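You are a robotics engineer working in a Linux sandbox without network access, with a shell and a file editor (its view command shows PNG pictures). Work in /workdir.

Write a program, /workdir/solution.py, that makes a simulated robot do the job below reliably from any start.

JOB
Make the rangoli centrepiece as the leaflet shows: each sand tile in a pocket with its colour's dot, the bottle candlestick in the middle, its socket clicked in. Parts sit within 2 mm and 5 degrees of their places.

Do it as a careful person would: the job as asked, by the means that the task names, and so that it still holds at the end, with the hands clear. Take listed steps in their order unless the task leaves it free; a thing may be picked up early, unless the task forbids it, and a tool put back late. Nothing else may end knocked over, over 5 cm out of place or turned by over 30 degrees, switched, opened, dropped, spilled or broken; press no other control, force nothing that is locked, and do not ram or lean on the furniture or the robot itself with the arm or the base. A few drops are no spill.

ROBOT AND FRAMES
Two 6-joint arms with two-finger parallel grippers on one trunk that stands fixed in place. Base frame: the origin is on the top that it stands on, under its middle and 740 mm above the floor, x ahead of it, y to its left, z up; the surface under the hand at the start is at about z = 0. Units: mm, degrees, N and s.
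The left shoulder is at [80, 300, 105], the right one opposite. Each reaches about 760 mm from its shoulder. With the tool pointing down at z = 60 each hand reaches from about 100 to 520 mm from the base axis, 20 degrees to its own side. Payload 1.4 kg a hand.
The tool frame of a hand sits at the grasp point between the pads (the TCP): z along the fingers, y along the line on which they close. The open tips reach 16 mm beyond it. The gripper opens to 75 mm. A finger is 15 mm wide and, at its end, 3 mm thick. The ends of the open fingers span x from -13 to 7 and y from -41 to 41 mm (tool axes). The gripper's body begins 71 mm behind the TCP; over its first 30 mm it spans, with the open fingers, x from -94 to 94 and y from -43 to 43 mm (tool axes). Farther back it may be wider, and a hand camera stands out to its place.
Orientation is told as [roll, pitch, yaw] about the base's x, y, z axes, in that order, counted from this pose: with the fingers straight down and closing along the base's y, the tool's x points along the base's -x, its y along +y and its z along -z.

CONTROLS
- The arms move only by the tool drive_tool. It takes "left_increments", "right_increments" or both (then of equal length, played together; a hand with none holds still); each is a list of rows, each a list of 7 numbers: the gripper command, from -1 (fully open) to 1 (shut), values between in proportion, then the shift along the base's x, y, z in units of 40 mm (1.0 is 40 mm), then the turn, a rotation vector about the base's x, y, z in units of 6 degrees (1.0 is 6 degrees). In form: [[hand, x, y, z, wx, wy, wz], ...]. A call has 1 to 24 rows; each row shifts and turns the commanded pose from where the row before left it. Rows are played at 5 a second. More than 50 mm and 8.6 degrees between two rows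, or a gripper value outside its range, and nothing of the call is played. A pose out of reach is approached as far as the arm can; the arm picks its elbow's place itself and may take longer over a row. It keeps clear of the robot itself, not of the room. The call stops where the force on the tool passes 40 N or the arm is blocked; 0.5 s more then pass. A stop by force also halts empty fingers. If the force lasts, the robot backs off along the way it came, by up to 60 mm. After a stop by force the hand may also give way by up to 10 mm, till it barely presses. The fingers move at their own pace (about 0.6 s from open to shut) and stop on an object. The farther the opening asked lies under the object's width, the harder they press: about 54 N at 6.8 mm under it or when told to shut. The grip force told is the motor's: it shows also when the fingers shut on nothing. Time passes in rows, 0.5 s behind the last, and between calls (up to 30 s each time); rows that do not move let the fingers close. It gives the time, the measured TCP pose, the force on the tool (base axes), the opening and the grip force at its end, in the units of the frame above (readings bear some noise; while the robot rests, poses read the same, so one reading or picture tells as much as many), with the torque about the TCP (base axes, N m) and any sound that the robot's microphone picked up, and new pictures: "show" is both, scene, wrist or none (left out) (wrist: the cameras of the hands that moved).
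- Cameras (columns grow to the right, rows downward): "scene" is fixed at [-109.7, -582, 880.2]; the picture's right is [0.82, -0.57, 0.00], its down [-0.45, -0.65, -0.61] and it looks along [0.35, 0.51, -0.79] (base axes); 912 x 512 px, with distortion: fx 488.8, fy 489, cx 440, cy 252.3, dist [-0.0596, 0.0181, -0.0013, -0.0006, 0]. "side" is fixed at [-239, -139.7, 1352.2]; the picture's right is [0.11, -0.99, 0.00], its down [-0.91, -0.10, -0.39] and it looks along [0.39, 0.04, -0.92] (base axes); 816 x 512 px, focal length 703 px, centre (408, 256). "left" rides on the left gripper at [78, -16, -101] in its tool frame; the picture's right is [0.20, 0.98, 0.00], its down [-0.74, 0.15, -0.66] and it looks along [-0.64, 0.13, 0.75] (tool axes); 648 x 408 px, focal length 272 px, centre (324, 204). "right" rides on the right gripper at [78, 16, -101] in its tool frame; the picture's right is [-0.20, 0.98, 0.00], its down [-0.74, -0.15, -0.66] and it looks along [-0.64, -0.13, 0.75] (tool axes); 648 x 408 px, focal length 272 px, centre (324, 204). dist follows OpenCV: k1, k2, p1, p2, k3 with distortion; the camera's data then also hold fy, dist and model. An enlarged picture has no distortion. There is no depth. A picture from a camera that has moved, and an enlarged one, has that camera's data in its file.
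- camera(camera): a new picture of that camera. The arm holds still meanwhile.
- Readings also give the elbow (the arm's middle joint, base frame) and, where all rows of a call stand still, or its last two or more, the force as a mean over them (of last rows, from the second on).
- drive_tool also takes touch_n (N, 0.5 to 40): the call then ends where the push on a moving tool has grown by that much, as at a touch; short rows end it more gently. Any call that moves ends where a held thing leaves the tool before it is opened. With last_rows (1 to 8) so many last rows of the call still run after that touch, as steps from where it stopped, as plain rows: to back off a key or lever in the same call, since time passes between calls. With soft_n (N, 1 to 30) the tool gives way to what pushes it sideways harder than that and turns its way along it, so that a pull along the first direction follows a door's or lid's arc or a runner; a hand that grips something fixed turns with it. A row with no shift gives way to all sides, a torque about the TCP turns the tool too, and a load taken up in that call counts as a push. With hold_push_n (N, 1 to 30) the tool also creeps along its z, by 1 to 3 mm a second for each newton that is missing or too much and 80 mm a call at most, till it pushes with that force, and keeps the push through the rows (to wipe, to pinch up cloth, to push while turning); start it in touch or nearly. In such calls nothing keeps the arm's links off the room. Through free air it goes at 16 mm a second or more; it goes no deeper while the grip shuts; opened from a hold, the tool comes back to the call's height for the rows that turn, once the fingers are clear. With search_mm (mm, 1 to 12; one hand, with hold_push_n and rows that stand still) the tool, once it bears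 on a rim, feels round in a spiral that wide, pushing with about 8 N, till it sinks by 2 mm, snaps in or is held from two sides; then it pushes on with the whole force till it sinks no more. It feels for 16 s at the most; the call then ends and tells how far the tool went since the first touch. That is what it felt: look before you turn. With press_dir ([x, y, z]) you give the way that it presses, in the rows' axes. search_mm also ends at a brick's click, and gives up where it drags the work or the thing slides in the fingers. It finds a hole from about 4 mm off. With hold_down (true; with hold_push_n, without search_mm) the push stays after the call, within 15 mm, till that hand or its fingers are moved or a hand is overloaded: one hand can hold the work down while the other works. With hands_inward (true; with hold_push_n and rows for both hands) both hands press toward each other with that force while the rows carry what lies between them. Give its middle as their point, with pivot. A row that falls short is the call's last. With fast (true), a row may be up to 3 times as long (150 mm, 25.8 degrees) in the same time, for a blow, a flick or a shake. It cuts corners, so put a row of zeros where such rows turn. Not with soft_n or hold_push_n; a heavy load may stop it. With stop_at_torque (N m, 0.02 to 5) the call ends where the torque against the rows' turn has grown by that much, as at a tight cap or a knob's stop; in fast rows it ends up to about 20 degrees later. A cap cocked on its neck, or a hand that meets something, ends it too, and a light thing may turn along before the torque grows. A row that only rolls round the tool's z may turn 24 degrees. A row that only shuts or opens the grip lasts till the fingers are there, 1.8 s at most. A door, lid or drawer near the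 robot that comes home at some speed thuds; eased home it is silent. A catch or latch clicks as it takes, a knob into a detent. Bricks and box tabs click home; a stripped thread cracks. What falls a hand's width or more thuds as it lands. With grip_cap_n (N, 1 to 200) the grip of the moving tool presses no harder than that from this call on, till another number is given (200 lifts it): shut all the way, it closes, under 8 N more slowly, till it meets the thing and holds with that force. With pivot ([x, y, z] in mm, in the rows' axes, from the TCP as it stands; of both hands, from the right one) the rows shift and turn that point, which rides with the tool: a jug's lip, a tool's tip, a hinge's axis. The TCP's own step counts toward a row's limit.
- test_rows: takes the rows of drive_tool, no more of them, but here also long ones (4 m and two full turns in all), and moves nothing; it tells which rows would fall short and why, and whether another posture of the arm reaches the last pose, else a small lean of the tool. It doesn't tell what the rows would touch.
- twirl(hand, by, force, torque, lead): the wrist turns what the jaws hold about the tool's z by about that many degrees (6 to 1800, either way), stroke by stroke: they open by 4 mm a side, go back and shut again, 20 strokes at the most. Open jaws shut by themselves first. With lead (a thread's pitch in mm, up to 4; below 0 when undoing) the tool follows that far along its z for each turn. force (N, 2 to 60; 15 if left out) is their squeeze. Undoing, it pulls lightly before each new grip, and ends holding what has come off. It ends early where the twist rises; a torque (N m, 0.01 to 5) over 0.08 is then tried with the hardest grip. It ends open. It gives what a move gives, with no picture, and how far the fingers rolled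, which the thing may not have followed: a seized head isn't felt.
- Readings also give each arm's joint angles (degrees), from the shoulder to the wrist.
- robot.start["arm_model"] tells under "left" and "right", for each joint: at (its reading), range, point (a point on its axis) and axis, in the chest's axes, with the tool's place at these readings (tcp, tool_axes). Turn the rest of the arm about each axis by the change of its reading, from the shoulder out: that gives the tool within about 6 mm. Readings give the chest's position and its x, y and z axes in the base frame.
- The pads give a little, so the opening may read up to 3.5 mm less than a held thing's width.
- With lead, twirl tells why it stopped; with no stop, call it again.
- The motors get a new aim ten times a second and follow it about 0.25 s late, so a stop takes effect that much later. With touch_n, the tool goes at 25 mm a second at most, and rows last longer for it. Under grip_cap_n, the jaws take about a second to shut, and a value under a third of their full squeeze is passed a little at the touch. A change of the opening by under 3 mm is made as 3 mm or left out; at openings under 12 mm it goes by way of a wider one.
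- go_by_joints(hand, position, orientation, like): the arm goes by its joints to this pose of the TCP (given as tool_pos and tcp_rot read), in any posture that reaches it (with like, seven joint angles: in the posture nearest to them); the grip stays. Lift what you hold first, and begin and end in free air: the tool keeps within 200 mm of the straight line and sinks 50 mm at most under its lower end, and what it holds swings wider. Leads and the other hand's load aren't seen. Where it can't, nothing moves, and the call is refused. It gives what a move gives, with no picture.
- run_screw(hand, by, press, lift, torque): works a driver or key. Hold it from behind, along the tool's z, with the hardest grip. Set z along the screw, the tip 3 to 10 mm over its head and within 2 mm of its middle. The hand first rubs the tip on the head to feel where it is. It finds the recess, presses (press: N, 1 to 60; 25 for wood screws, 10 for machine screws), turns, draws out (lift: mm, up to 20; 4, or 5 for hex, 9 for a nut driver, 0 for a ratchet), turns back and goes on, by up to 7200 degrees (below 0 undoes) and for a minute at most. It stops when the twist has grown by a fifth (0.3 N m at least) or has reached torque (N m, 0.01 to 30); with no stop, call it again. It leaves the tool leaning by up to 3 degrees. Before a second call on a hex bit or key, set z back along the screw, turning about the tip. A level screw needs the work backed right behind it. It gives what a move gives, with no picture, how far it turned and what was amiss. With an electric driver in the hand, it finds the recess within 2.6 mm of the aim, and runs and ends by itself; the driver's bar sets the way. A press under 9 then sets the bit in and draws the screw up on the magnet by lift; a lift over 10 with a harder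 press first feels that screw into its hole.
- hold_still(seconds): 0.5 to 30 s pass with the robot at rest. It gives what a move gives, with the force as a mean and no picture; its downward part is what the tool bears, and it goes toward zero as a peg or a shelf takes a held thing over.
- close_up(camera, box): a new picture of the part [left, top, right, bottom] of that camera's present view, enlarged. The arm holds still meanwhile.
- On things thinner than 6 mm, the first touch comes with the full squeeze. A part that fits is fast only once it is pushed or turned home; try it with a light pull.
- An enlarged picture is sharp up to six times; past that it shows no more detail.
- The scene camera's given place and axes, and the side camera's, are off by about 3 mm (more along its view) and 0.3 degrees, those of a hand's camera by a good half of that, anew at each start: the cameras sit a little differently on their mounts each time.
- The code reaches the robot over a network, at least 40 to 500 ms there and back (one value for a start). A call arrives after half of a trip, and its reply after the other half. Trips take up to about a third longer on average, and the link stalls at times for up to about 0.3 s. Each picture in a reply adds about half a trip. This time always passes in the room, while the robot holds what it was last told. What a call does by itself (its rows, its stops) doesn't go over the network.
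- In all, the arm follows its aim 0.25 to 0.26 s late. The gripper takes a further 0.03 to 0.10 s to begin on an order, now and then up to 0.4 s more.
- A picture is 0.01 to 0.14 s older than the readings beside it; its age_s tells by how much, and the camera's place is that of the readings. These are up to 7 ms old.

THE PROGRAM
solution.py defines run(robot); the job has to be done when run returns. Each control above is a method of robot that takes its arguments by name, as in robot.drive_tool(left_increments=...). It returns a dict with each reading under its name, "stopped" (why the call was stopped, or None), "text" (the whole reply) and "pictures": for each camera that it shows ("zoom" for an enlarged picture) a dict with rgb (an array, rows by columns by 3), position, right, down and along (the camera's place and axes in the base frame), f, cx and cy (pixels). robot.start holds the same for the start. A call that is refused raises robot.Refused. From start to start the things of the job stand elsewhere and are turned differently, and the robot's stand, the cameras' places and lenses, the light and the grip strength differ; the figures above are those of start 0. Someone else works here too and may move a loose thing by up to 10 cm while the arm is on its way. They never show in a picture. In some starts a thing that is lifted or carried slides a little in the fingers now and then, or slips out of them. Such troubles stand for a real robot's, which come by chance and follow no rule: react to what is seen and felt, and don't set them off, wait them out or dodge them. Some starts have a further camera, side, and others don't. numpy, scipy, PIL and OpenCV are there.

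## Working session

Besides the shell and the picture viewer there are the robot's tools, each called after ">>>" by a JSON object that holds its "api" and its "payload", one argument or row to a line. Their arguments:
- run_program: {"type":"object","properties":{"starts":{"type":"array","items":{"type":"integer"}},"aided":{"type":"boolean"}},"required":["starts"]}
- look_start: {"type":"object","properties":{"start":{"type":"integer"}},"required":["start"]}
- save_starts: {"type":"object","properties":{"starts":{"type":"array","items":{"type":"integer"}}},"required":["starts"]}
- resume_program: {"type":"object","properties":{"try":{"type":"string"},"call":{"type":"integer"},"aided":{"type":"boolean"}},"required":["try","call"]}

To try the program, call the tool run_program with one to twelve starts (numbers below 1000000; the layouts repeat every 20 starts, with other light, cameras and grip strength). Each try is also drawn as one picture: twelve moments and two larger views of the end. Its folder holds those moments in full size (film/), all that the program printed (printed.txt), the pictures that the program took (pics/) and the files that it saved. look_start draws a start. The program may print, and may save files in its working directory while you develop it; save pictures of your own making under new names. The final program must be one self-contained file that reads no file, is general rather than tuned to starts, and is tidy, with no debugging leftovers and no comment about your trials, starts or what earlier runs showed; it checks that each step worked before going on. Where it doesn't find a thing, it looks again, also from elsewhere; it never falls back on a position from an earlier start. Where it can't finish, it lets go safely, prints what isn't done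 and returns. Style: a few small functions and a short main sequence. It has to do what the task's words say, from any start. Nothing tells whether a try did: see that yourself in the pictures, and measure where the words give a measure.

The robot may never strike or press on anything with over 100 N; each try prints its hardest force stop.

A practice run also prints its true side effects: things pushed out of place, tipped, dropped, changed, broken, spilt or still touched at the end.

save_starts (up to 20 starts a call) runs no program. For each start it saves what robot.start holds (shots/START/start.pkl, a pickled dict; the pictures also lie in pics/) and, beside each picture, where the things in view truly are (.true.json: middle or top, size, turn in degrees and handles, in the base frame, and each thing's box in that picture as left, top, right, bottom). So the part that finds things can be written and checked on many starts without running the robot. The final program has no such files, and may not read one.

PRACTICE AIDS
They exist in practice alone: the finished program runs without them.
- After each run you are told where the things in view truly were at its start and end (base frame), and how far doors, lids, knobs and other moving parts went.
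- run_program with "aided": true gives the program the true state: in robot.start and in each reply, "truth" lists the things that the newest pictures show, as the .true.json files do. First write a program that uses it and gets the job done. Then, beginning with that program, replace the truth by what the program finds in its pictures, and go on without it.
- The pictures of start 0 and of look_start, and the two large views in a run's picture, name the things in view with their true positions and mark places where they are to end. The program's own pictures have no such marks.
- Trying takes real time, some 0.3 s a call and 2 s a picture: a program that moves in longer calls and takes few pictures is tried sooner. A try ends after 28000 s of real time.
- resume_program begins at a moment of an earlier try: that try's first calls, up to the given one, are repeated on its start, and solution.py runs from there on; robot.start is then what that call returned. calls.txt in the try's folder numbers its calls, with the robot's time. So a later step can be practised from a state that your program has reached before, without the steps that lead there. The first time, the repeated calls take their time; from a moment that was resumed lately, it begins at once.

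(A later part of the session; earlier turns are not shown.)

View /workdir/v/a.png

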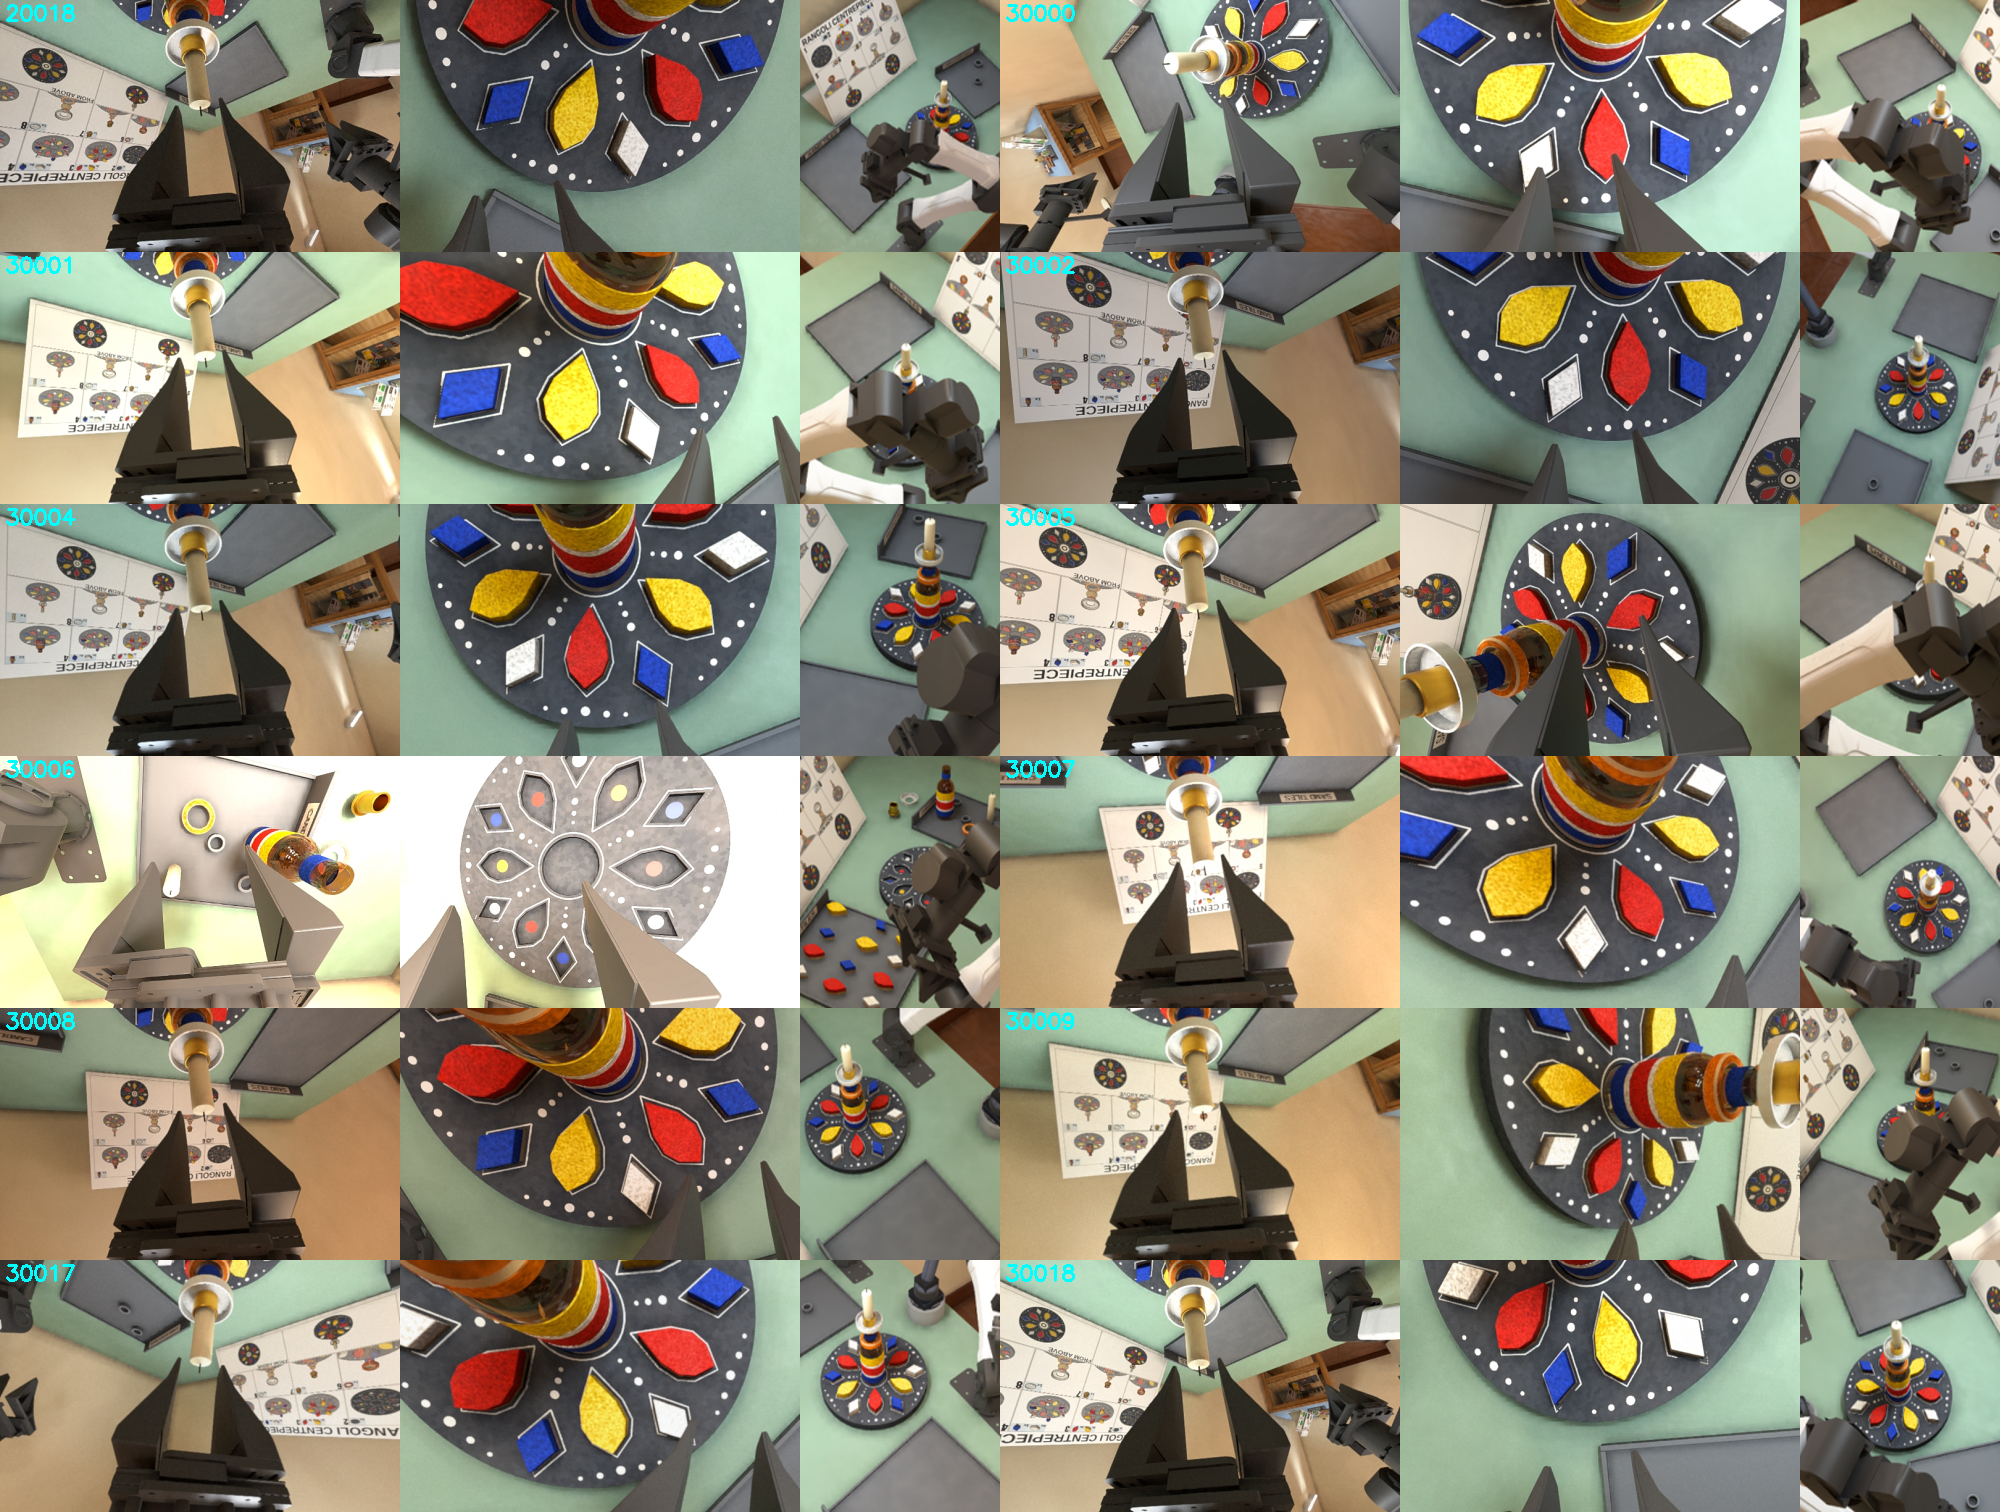

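```bash
cd /workdir; sed -n 520,1010p solution.py
```

```text
def balanced(view):
    """The picture with the table's green brought to the standard."""
    rgb = cv2.GaussianBlur(view.rgb.astype(np.float32), (0, 0), 0.7)
    green, warm, bright = tints(rgb * view.arm.cast)
    table = (green > 0.15) & (warm < 0.35) & (warm < green) & (bright > 95)
    if table.sum() > 1000:
        view.arm.gain = TABLE_GREEN / np.median(rgb[table], axis=0)
    return rgb * view.arm.gain


def outline_of(pixels):
    """The convex outline of the pixels, its area and its middle."""
    hull = cv2.convexHull(np.float32(pixels))
    m = cv2.moments(hull)
    return hull, m["m00"], np.array([m["m10"], m["m01"]]) / (m["m00"] + 1e-9)


def blobs(view, colours):
    mask = cv2.morphologyEx(view.mask(colours), cv2.MORPH_CLOSE, np.ones((5, 5) if " " in colours else (1, 1)))
    contours = cv2.findContours(cv2.morphologyEx(mask, cv2.MORPH_OPEN, np.ones((3, 3))), cv2.RETR_EXTERNAL,
                                cv2.CHAIN_APPROX_SIMPLE)[0]
    return [outline_of(np.vstack([c[:, 0] + nudge for nudge in product((-0.4, 0.4), repeat=2)])) for c in contours]


def lay_on_blob(view, kind, colours, T, blob):
    """Slide a part, resting as T, under a blob; gives how well their outlines agree and the pose."""
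    hull, area, middle = blob
    T, shape = T.copy(), SHAPES[kind]
    height = T[2, 3] + T[2, 2] * shape.height / 2
    T[:2, 3] = view.ground(middle, height)[:2] - T[:2, 2] * shape.height / 2
    for _ in range(3):
        points = shape.patch(T, view.T[:3, 3], colours)
        model, size, centre = outline_of(view.pixels(points)) if len(points) else (None, 0, None)
        if not 0.4 < size / area < 2.5:
            return 0, T
        T[:3, 3] += view.ground(middle, height) - view.ground(centre, height)
    shared = cv2.intersectConvexConvex(hull, model + np.float32(middle - centre))[0]
    return shared / (area + size - shared), T


def rest_poses(kind):
    return [pose(rz=turn) for turn in range(0, {"petal": 360, "diamond": 180}.get(kind.split()[-1], 1), 12)]


def colour_share(view, kind, T, others=()):
    """The share of the part's coloured faces that show their colour, or None where too little of it is in sight."""
    shape, eye = SHAPES[kind], view.T[:3, 3]
    telling = shape.bits & ~bits_of("wood shade")
    faces = shape.facing(T, eye) & (telling > 0)[:, None]
    points = apply(T, (shape.corners[:-1] + shape.corners[1:] + shape.next[:-1] + shape.next[1:])[faces] / 4)
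    weight = np.abs(((eye - points) * (shape.normals[faces] @ T[:3, :3].T)).sum(1))
    clear = in_sight(view, points, [(shape, T), *others])
    if weight[clear].sum() <= 0.5 * weight.sum():
        return None
    x, y = view.pixels(points[clear]).round().astype(int).T
    return np.average(view.colours[y, x] & telling[faces.nonzero()[0]][clear] > 0, weights=weight[clear])


def sightings_of(view, kind, colours, floor):
    """Where the blobs of these colours may be such a part, each with a score up to 1."""
    for blob in blobs(view, colours):
        place = view.ground(blob[2], SHAPES[kind].height / 3)
        if 80 < blob[1] / view.scale(place) ** 2 < 7000 and floor(place) is not None:
            fits = [lay_on_blob(view, kind, colours, pose(z=floor(place)) @ rest, blob) for rest in rest_poses(kind)]
            agreement, T = max(fits, key=lambda fit: fit[0])
            score = np.sqrt(agreement * (colour_share(view, kind, T) or 0)) if agreement > 0.55 else 0
            if score > 0.62:
                yield SimpleNamespace(kind=kind, T=T, score=score, view=view, spot=blob[2], place=None)


def explains(part, sight):
    """Whether what was sighted is just this part again."""
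    outline = outline_of(sight.view.pixels(corners_of(part.kind, part.T)))[0]
    inside = cv2.pointPolygonTest(outline, tuple(sight.spot), True)
    return inside > -2 or norm((middle_of(part) - middle_of(sight))[:2]) < 22


def confirm(sight, views, others):
    """Refine a sighted part's pose; gives how well all pictures that should show it bear it out, up to 1."""
    shape, shares = SHAPES[sight.kind], {view: colour_share(view, sight.kind, sight.T, others) for view in views}
    shown = sorted((view for view in views if shares[view] is not None), key=lambda view: -shares[view])
    if not shown:
        return 0
    sight.T = fit_edges(shown[:3], shape, sight.T, [4, 4, 0.1, 0.05, 0.05, 4], 3 + shape.height / 25, others)[0]
    better = shown[:(len(shown) * 2 + 2) // 3]
    detail = sum(view.scale(sight.T[:3, 3]) for view in better)
    return np.mean([colour_share(view, sight.kind, sight.T, others) or 0 for view in better]) * min(1, detail) ** 0.5


def middle_of(part):
    return apply(part.T, [0, 0, SHAPES[part.kind].height / 2])


# ---------------------------------------------------------------- a map of heights over the table

CELL, MAP_CORNER, MAP_SIZE = 2, np.array([-200, -800]), np.array([480, 800])
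MAP_POINTS = np.insert(np.moveaxis(np.indices(MAP_SIZE), 0, -1) * CELL + MAP_CORNER, 2, 0, axis=-1).astype(np.float32)
# Length and width of each tray, and its holder rings. The tall side with the label is the far one.
TRAYS = [(296, 259, []), (237, 220, [(-1.5, 3), (62.5, -56)])]
TRAY_FLOOR, TRAY_RIM, TRAY_WALL = 6, 12, 42


def cells(points):
    return tuple(np.clip(((points[..., :2] - MAP_CORNER) / CELL + 0.5).astype(int), 0, MAP_SIZE - 1).T)


def height_map(solids):
    """The height of the solids over each cell; what they overhang counts as filled."""
    slices = [apply(T, np.vstack(rings)) for shape, T in solids for rings in zip(shape.corners, shape.corners[1:])]
    heights = np.zeros(MAP_SIZE, np.float32)
    for points in sorted(slices, key=lambda points: points[:, 2].max()):
        outline = cv2.convexHull(np.column_stack(cells(points)[::-1]).astype(np.int32))
        cv2.fillConvexPoly(heights, outline, float(points[:, 2].max()))
    return heights


def disc(size):
    return cv2.getStructuringElement(cv2.MORPH_ELLIPSE, (size, size))


def convex(mask):
    """The cells within the convex outline of these."""
    filled = np.zeros(MAP_SIZE, np.uint8)
    return cv2.fillConvexPoly(filled, cv2.convexHull(cv2.findNonZero(mask)), 1) if mask.any() else filled


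def circle(x, y, radius):
    return np.array(CIRCLE) * radius + [x, y]


def rectangle(x0, x1, y0, y1):
    return [(x0, y0), (x1, y0), (x1, y1), (x0, y1)]


def ever_seen(views, colour):
    """The cells where some picture shows this colour on the table."""
    seen = np.zeros(MAP_SIZE, np.uint8)
    for view in views:
        seen |= sample(cv2.erode(view.mask(colour), None), view.pixels(MAP_POINTS))
    return seen


def find_tray(green, length, width):
    """The place of a rectangle of this size with the table's green round it; its far wall hides the green there."""
    best = []
    for turn in range(-35, 36):
        x, y, _ = np.moveaxis(apply(pose(rz=-turn), MAP_POINTS[:221, :221] - MAP_POINTS[110, 110]), -1, 0)
        outside = np.maximum(np.abs(x) - length / 2, np.abs(y) - width / 2) - 1.5
        pattern = np.tanh(outside / 2) * (np.abs(outside) < 10) * (x < length / 2)
        fit = cv2.filter2D(green.astype(np.float32), -1, pattern)
        best.append((fit.max(), *MAP_POINTS.reshape(-1, 3)[fit.argmax()], turn))
    return pose(*max(best)[1:4], rz=max(best)[4])


def furniture(green, views):
    """The robot's mast, which narrows and leans back, its arms' feet and the trays, as solids."""
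    solids = [(prism(circle(x, 0, radius), z), pose()) for x, radius, z in ((0, 55, 62), (0, 40, 105), (-40, 65, 600))]
    for hand in SIDE:
        feet = prism(circle(0, 0, 52), 150), prism(rectangle(-40, 40, -105, 105), 12)
        solids += [(shape, pose(*arm_base(hand)[:2])) for shape in feet]
    for length, width, holders in TRAYS:
        x, y, T = length / 2, width / 2, find_tray(green, length, width)
        wall, middle = prism(rectangle(-2, 2, -y, y), TRAY_WALL), T @ pose(x - 2)
        near = sorted(views, key=lambda view: norm(view.T[:3, 3] - middle[:3, 3]))[:12]
        solids += [(prism(rectangle(-x, x, -y, y), TRAY_FLOOR), T),
                   (wall, fit_edges(near, wall, middle, [2, 1, 0.05, 0.02, 0.02, 0.5], 6)[0]),
                   (prism(rectangle(-2, 2, -y, y), TRAY_RIM), T @ pose(2 - x))]
        solids += [(prism(rectangle(-x, x, -2, 2), TRAY_RIM), T @ pose(0, side * (y - 2))) for side in (-1, 1)]
        solids += [(prism(circle(0, 0, 15), 18), T @ pose(*at)) for at in holders]
    return solids


def leaflet_heights(views, bare):
    """The leaflet leans back from its lower edge, which is where white begins on cells never seen bare."""
    paper = ever_seen(views, "white") & ~bare & (np.abs(MAP_POINTS[..., 0] - 550) < 130)
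    paper = convex(cv2.morphologyEx(paper, cv2.MORPH_OPEN, np.ones((15, 35))))
    return np.minimum(np.maximum.accumulate(paper).cumsum(0) * CELL * 2.1, 300)


class Room:
    """The heights, bare and with ever wider margins round them."""

    def __init__(self, heights):
        self.layers = [heights.astype(np.float32)]
        for size, rise in ((3, 0.5), (7, 6.5), (9, 8), (21, 12)):
            self.layers.append(cv2.dilate(self.layers[-1], disc(size)) + rise)

    def crowding(self, points):
        """How many of the points strike something, and a price for coming near."""
        at = cells(points)
        hits, *near = ((points[:, 2] < layer[at]).sum() for layer in self.layers)
        return hits, 25 * (near[0] > 0) + np.sqrt(near) @ [3, 1, 0.3, 0.03]


# ---------------------------------------------------------------- driving an arm

class Arm:
    """One arm with its gripper and camera. Poses given to it are true ones; its readings are off by its errors."""

    def __init__(self, robot, hand):
        self.robot, self.hand, self.errors = robot, hand, ERROR_MEAN.copy()
        self.cast = self.gain = np.ones(3)
        self.opening, self.play, self.q, self.load, self.heard = 75, 0, None, None, ""
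        self.note(robot.start)
        self.mount = inv(self.reading) @ camera_pose(robot.start["pictures"][hand])
        self.rest = np.array([-45 * SIDE[hand], -55, 115, 80, 0, 0])
        self.neighbour = balls(hand, self.rest) * [1, -1, 1, 1]
        self.walls, self.tried = (680, -540, 540), []

    def note(self, reply):
        roll, pitch, yaw = reply[self.hand + "_tcp_rot"]
        self.reading = pose(*reply[self.hand + "_tool_pos"], rz=yaw) @ pose(ry=pitch) @ pose(rx=roll) @ FINGERS_DOWN
        before, self.q = self.q, joints(self.hand, self.reading)
        if before is not None:
            self.play = np.clip(self.play - (self.q[0] - before[0]) / self.errors[21], -1, 1)
        self.force, self.width = reply[self.hand + "_force"], reply[self.hand + "_width"]
        self.heard += reply.get("heard", "")

    def tool_at(self, q):
        return true_tool(self.hand, self.errors, q, self.play)

    @property
    def tool(self):
        return self.tool_at(self.q)

    def off(self, goal):
        """How far the held part is from a pose."""
        return between(goal, self.tool @ self.load.held)

    def angles(self, T, rounds=3):
        """Motor angles that bring the tool to T."""
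        q = joints(self.hand, T)
        for _ in range(rounds if leeway(q) > -8 else 0):
            q = joints(self.hand, links(self.hand, q)[2] @ inv(self.tool_at(q)) @ T)
        return q

    def body(self):
        """Points of the hand and of what it holds, in the tool's axes."""
        if self.load is None:
            return hand_points(self.hand, round(self.opening))
        return np.vstack([hand_points(self.hand, round(self.width)), corners_of(self.load.kind, self.load.held)])

    def crowding(self, q, room, body):
        """As the room's, at these angles; the walls, the resting other arm and this arm's own links count too."""
        own, (far, right, left) = balls(self.hand, q), self.walls
        x, y, _, radius = own[8:].T
        clearance = min(gap(own[-2:], own[:8]) - 8, gap(own[8:], self.neighbour) - 20,
                        (np.min([far - x, y - right, left - y], 0) - radius).min())
        hits, price = room.crowding(apply(self.tool_at(q), body))
        return hits + max(0, -clearance), price

    def drive(self, aims, rest=2):
        """Pass through these motor poses."""
        steps = [between(a, b) / [40, 40, 40, 6, 6, 6] for a, b in zip([self.reading] + aims, aims)]
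        rows = [[1 - self.opening / 37.5, *map(float, step)] for step in steps + [np.zeros(6)] * rest]
        for first in range(0, len(rows), 24):
            reply = self.robot.drive_tool(**{self.hand + "_increments": rows[first:first + 24]})
            self.note(reply)
            if reply["stopped"]:
                raise Trouble(f"the {self.hand} arm was stopped: {reply['stopped']}")

    def shift(self, step, pace=12):
        count = int(max(norm(step[:3]) / pace, norm(step[3:]) / 4)) + 1
        self.drive([moved(self.reading, np.array(step) * (k + 1) / count) for k in range(count)])

    def way_to(self, T):
        return between(self.reading, links(self.hand, self.angles(T))[2])

    def settle(self, T, within=1.0):
        """Go straight to T and take up what the soft joints leave over."""
        for attempt in range(6):
            step = self.way_to(T)
            if max(norm(step[:3]), norm(step[3:])) < within:
                return
            if attempt > 1 and norm(step[:3]) > 5:
                raise Trouble(f"the {self.hand} arm does not get to its place")
            self.shift(step * (1 if attempt == 0 or norm(step[:3]) > 3 else 0.7))

    def swing(self, corners):
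        """Go by the joints through these motor angles."""
        legs = [waypoints(self.hand, a, b, 28, 7.5) for a, b in zip([self.q] + corners, corners)]
        self.drive([links(self.hand, q)[2] for leg in legs for q in leg], rest=5)

    def grip(self, opening):
        self.opening = min(opening, 75)
        self.drive([])

    def look(self, points=None):
        """A picture, enlarged round the points if any are given."""
        if points is None:
            return View(self, self.robot.camera(camera=self.hand)["pictures"][self.hand])
        lens = self.robot.start["pictures"][self.hand]
        size = np.array(lens["rgb"].shape[1::-1])
        P = apply(inv(self.tool @ self.mount @ pose(*self.errors[15:21])), points)
        pixels = np.clip(P[:, :2] / np.maximum(P[:, 2:], 1) * lens["f"] + [lens["cx"], lens["cy"]], 0, size)
        half = size / 2 * np.clip(((np.ptp(pixels, axis=0) + 24) / size).max(), 0.2, 0.95)
        middle = np.clip((pixels.min(0) + pixels.max(0)) / 2, half, size - half)
        box = np.r_[middle - half, middle + half].tolist()
        return View(self, self.robot.close_up(camera=self.hand, box=box)["pictures"]["zoom"])


def waypoints(hand, a, b, mm, degrees):
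    """Joint angles from a to b, at most so far apart at the tool."""
    probes = [links(hand, q)[2] for q in np.linspace(a, b, 8)]
    steps = np.array([between(A, B) for A, B in zip(probes, probes[1:])]) * 7
    count = int(max(norm(steps[:, :3], axis=1).max() / mm, norm(steps[:, 3:], axis=1).max() / degrees)) + 1
    return np.linspace(a, b, count + 1)[1:]


def route(arm, goal, room):
    """Motor angles to pass on a short, clear way to the goal; the shoulder lifts the hand over what stands between."""
    body = arm.body()
    allowed = max(arm.crowding(q, room, body)[0] for q in (arm.q, goal))

    @cache
    def price(a, b):
        steps = waypoints(arm.hand, a, b, 10, 4)
        hits, near = np.transpose([arm.crowding(q, room, body) for q in steps])
        return len(steps) + 5 * near.sum() + 1000 * hits.sum() if hits.max() <= allowed else np.inf

    def exits(q, fold, scatter):
        folded = np.r_[q[0], (q + fold * (arm.rest - q))[1:]]
        ways = [folded - [0, lift, 0, 0, 0, 0] + RNG.normal(size=6) * scatter for lift in (0, 3, 6, 10, 16, 24, 34)]
        return [tuple(np.clip(way, JOINT_LOW + 1, JOINT_HIGH - 1)) for way in ways]

    best, least = None, np.inf
    for fold, scatter in [(0, 0), (0.3, 0), (0.7, 0)] + [(0, 15)] * 12:
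        for way in product([tuple(arm.q)], exits(arm.q, fold, scatter), exits(goal, fold, scatter), [tuple(goal)]):
            cost = price(*way[:2]) + price(*way[2:])
            if cost + len(waypoints(arm.hand, *way[1:3], 10, 4)) < least and cost + price(*way[1:3]) < least:
                best, least = way, cost + price(*way[1:3])
        if least < (3000 if scatter or fold > 0.5 else 1000):
            break
    if best is None:
        raise Trouble(f"there is no clear way for the {arm.hand} arm")
    return [np.array(q) for q in dict.fromkeys(best)][1:]


def viewpoint(arm, target, room):
    """Motor angles of some clear pose whose camera sees round the target, from near and from above if it can."""
    around = np.insert(circle(*target[:2], 12)[::4], 2, target[2], axis=1)

    def screened(eyes):
        return room.crowding(np.linspace(around, eyes, 60).reshape(-1, 3))[0]

    for far in np.linspace(0, 1, 8000) ** 0.7:
        sight = pose(*target, *RNG.normal(size=2) * (10 + 30 * far)) @ pose(rz=RNG.uniform(0, 360)) @ FINGERS_DOWN
        aside = pose(rx=-RNG.uniform(12, 25), ry=RNG.normal() * 12)
        camera = sight @ pose(z=-RNG.uniform(190, 260 + 500 * far)) @ aside
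        q = joints(arm.hand, camera @ inv(arm.mount))
        if (leeway(q) > 4 and arm.crowding(q, room, arm.body()) == (0, 0)
                and screened(camera[:3, 3]) <= screened(around + [0, 0, camera[2, 3] - target[2]]) + 30 * far ** 2):
            return q
    raise Trouble(f"the {arm.hand} camera cannot be brought to see there")


# ---------------------------------------------------------------- choosing how to move a part

STANDOFF, LIFT = pose(z=-35), 18


def grasps(width, height, depth=11.5, turns=(0,), centre=0, along=(0,), price=0, exact_from=-90):
    """Tool poses in the part's axes; the pads meet the part at this height, so far beyond the TCP.

    Only the exact ones, from that pitch on, serve to set it home; with the others it is fetched to a free spot.
    """
    return [SimpleNamespace(width=width, opening=min(width + 14, 75), price=price + abs(pitch) / 20,
                            T=pose(centre, rz=turn) @ pose(x, 0, height + 3 * abs(sin(pitch)), ry=-pitch)
                            @ FINGERS_DOWN @ pose(-1, 0, -depth), exact=pitch >= exact_from)
            for turn, x, pitch in product(turns, along, (-28, -20, -10, 0, 10, 20, 28, 35, 45))]


def rough_grasps(outline, centre, turns):
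    """Grasps from any side, under which a tile turns in the fingers; they serve to fetch one out of a tight spot."""
    widths = [2 * np.abs((np.array(outline) - [centre, 0]) @ [-sin(turn), cos(turn)]).max() for turn in turns]
    return [way for turn, width in zip(turns, widths)
            for way in grasps(width, 13, turns=(turn,), centre=centre, along=(-3, 3), price=10, exact_from=90)]


GRASPS = {
    "petal": grasps(30, 13, turns=(0, 180), centre=6) + grasps(30, 17.5, turns=(0, 180), centre=6, price=8)
    + grasps(55.6, 13, turns=(90, -90), price=8) + rough_grasps(PETAL, 3, range(0, 360, 8)),
    "diamond": grasps(24, 13, price=0.5) + grasps(20.6, 13, turns=(31, -31)) + grasps(39.6, 13, turns=(90,), price=4)
    + grasps(20.6, 13, turns=(31, -31), along=(-7, 7), price=4)
    + grasps(20.6, 17.5, turns=(31, -31), along=(-7, 0, 7), price=9) + rough_grasps(DIAMOND, 0, range(0, 180, 6)),
    "bottle": grasps(27, 134, 4),
    # Under a pitch of 0 these parts hide the candlestick from the camera, and a push tilts the hand.
    "ring": grasps(46, 7.5, exact_from=0) + grasps(46, 11.5, price=9, exact_from=0),
    "dish": grasps(56, 7.5, exact_from=0) + grasps(56, 11.5, price=9, exact_from=0),
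    "socket": grasps(26, 28, 10, exact_from=0), "candle": grasps(20, 55, 7, exact_from=0)}
# The turns about its upright axis under which a part looks the same.
ALIKE = {"petal": [0], "diamond": [0, 180], **{kind: range(0, 360, 15) for kind in PROFILES}}


def form_of(kind):
    return kind.split()[-1]


def price_of(arm, way, T, room, then):
    """How awkward a grasp is at a part's pose T, on the way there and after the shift that follows; inf if barred."""
    tool = T @ way.T
    if leeway(joints(arm.hand, tool)) < -2:
        return np.inf
    price = way.price + 10 * sum(norm(between(tool, tried)) < 12 for tried in arm.tried)
    body = grasp_points(arm.hand, round(way.opening), round(way.width))
    for P in (tool, tool @ STANDOFF, then @ tool):
        q = arm.angles(P, 1)
        hits, near = arm.crowding(q, room, body) if leeway(q) > 2 else (1, 0)
        if hits > 0:
            return np.inf
        price += near / 4 + 2 / leeway(q) + abs(q[5]) / 600
    return price


def holds(arm, kind, T, room, rise, among=None):
    """For each grasp that works on a part at T and above it: its least price, and the part's pose turned to suit."""
    ways, turned = GRASPS[form_of(kind)], [T @ pose(rz=turn) for turn in ALIKE[form_of(kind)]]
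    best = {k: min(((price_of(arm, ways[k], U, room, pose(z=rise)), U) for U in turned), key=lambda hold: hold[0])
            for k in among or [k for k, way in enumerate(ways) if way.exact]}
    return {k: hold for k, hold in best.items() if hold[0] < np.inf}


def moves(arm, part, takes, place, sets):
    """The ways to bring a part to a place with one grasp."""
    return [SimpleNamespace(price=takes[k][0] + sets[k][0], arm=arm, part=part, place=place, start=takes[k][1],
                            goal=sets[k][1], index=k, grasp=GRASPS[form_of(part.kind)][k])
            for k in takes.keys() & sets.keys()]


# ---------------------------------------------------------------- the bench: what is known, and looking for it

# Swing, shoulder, elbow, wrist turn and roll of the right arm for a first look over the table.
SURVEY = [(-45, -15, 60, -20, 90), (-10, -30, 90, -20, 90), (25, -15, 60, -20, 90), (60, -10, 60, -20, 90),
          (50, -20, 100, 0, 0), (60, -5, 70, 20, -90), (25, -35, 90, 20, -90), (-10, -5, 70, 20, -90),
          (-45, -30, 90, 20, -90), (-20, -25, 100, 0, 0)]
# Each part of the candlestick: its foot's height over the slate's top, and how far it slides down to get there.
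STACK = {"bottle": (-6, 6), "ring": (102, 42), "socket": (132, 12), "dish": (148, 22), "candle": (150, 20)}
# How far a part's pose may be off what is known of it: when it rests, was set in, is held, or has slid in the hold.
RESTING, SET_IN = [3, 3, 1.5, 0.4, 0.4, 4], [1.5, 1.5, 2, 3, 3, 2]
HELD, SLID = [1.2, 0.8, 1.2, 1.2, 2, 2], [5, 1, 4, 1.5, 6, 3]
STEPS = ["petal", "diamond", *STACK]
CANDLESTICK = Shape(CIRCLE, PROFILES["bottle"][:-2] + [(r, z + 138, colour) for r, z, colour in PROFILES["socket"][4:]])
SLATE, COLUMN = prism(circle(0, 0, SLATE_RADIUS), SLATE_TOP), prism(circle(0, 0, 30), 240)


class Bench:
    """The arms, the slate with its places, the furniture and the parts."""

    def __init__(self, arms):
        self.arms = arms
        self.slate, self.places, self.parts, self.doubts, self.tall = None, [], [], [], []
        self.fixed = np.maximum(165, np.minimum(2.1 * (MAP_POINTS[..., 0] - 465), 300))

    def solids(self, without=()):
        """The parts, the slate and the taller furniture."""
        return ([(SHAPES[part.kind], part.T) for part in self.parts if not any(part is other for other in without)]
                + ([] if self.slate is None else [(SLATE, self.slate @ pose(z=-SLATE_TOP))]) + self.tall)

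    def heights(self, without=()):
        return np.maximum(self.fixed, height_map(self.solids(without)))

    def rim(self, z=0, radius=SLATE_RADIUS):
        return apply(self.slate, np.insert(circle(0, 0, radius), 2, z, axis=1))

    def room_at(self, T, part=None):
        """The room for a hand that takes or sets a part at T; high up on the candlestick, that is not in its way."""
        return Room(self.heights([part] + [p for p in self.parts if p.place and p.kind in STACK and T[2, 3] > 60]))

    def floor(self, point):
        """The height of what a part would stand on there; None off the work area."""
        if norm(point[:2] - self.slate[:2, 3]) < SLATE_RADIUS:
            return SLATE_TOP
        height = np.median(self.fixed[cells(circle(*point[:2], 12))])
        return min(height, TRAY_FLOOR) if height < 20 and self.table[cells(point)] else None

    def wary_room(self):
        """The room with allowance for lost parts, which may stand anywhere, also on the candlestick."""
        lost = [kind for kind in STACK if self.missing(kind) > 0]
        tallest = max((SHAPES[kind].height + 15 for kind in lost if kind in ("bottle", "candle")), default=0)
        columns = [(COLUMN, self.slate)] if lost and any(part.place for part in self.parts) else []
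        return Room(np.maximum(self.heights(), height_map(columns)).clip(tallest))

    def travel(self, arm, goal, room=None):
        """Take one arm to these motor angles, with the other one out of the way."""
        room = room or Room(self.heights())
        for other in self.arms:
            if other is not arm and np.abs(other.q - other.rest).max() > 5:
                other.swing(route(other, other.rest, room))
        arm.swing(route(arm, goal, room))

    def aim_at(self, target, arm=None):
```

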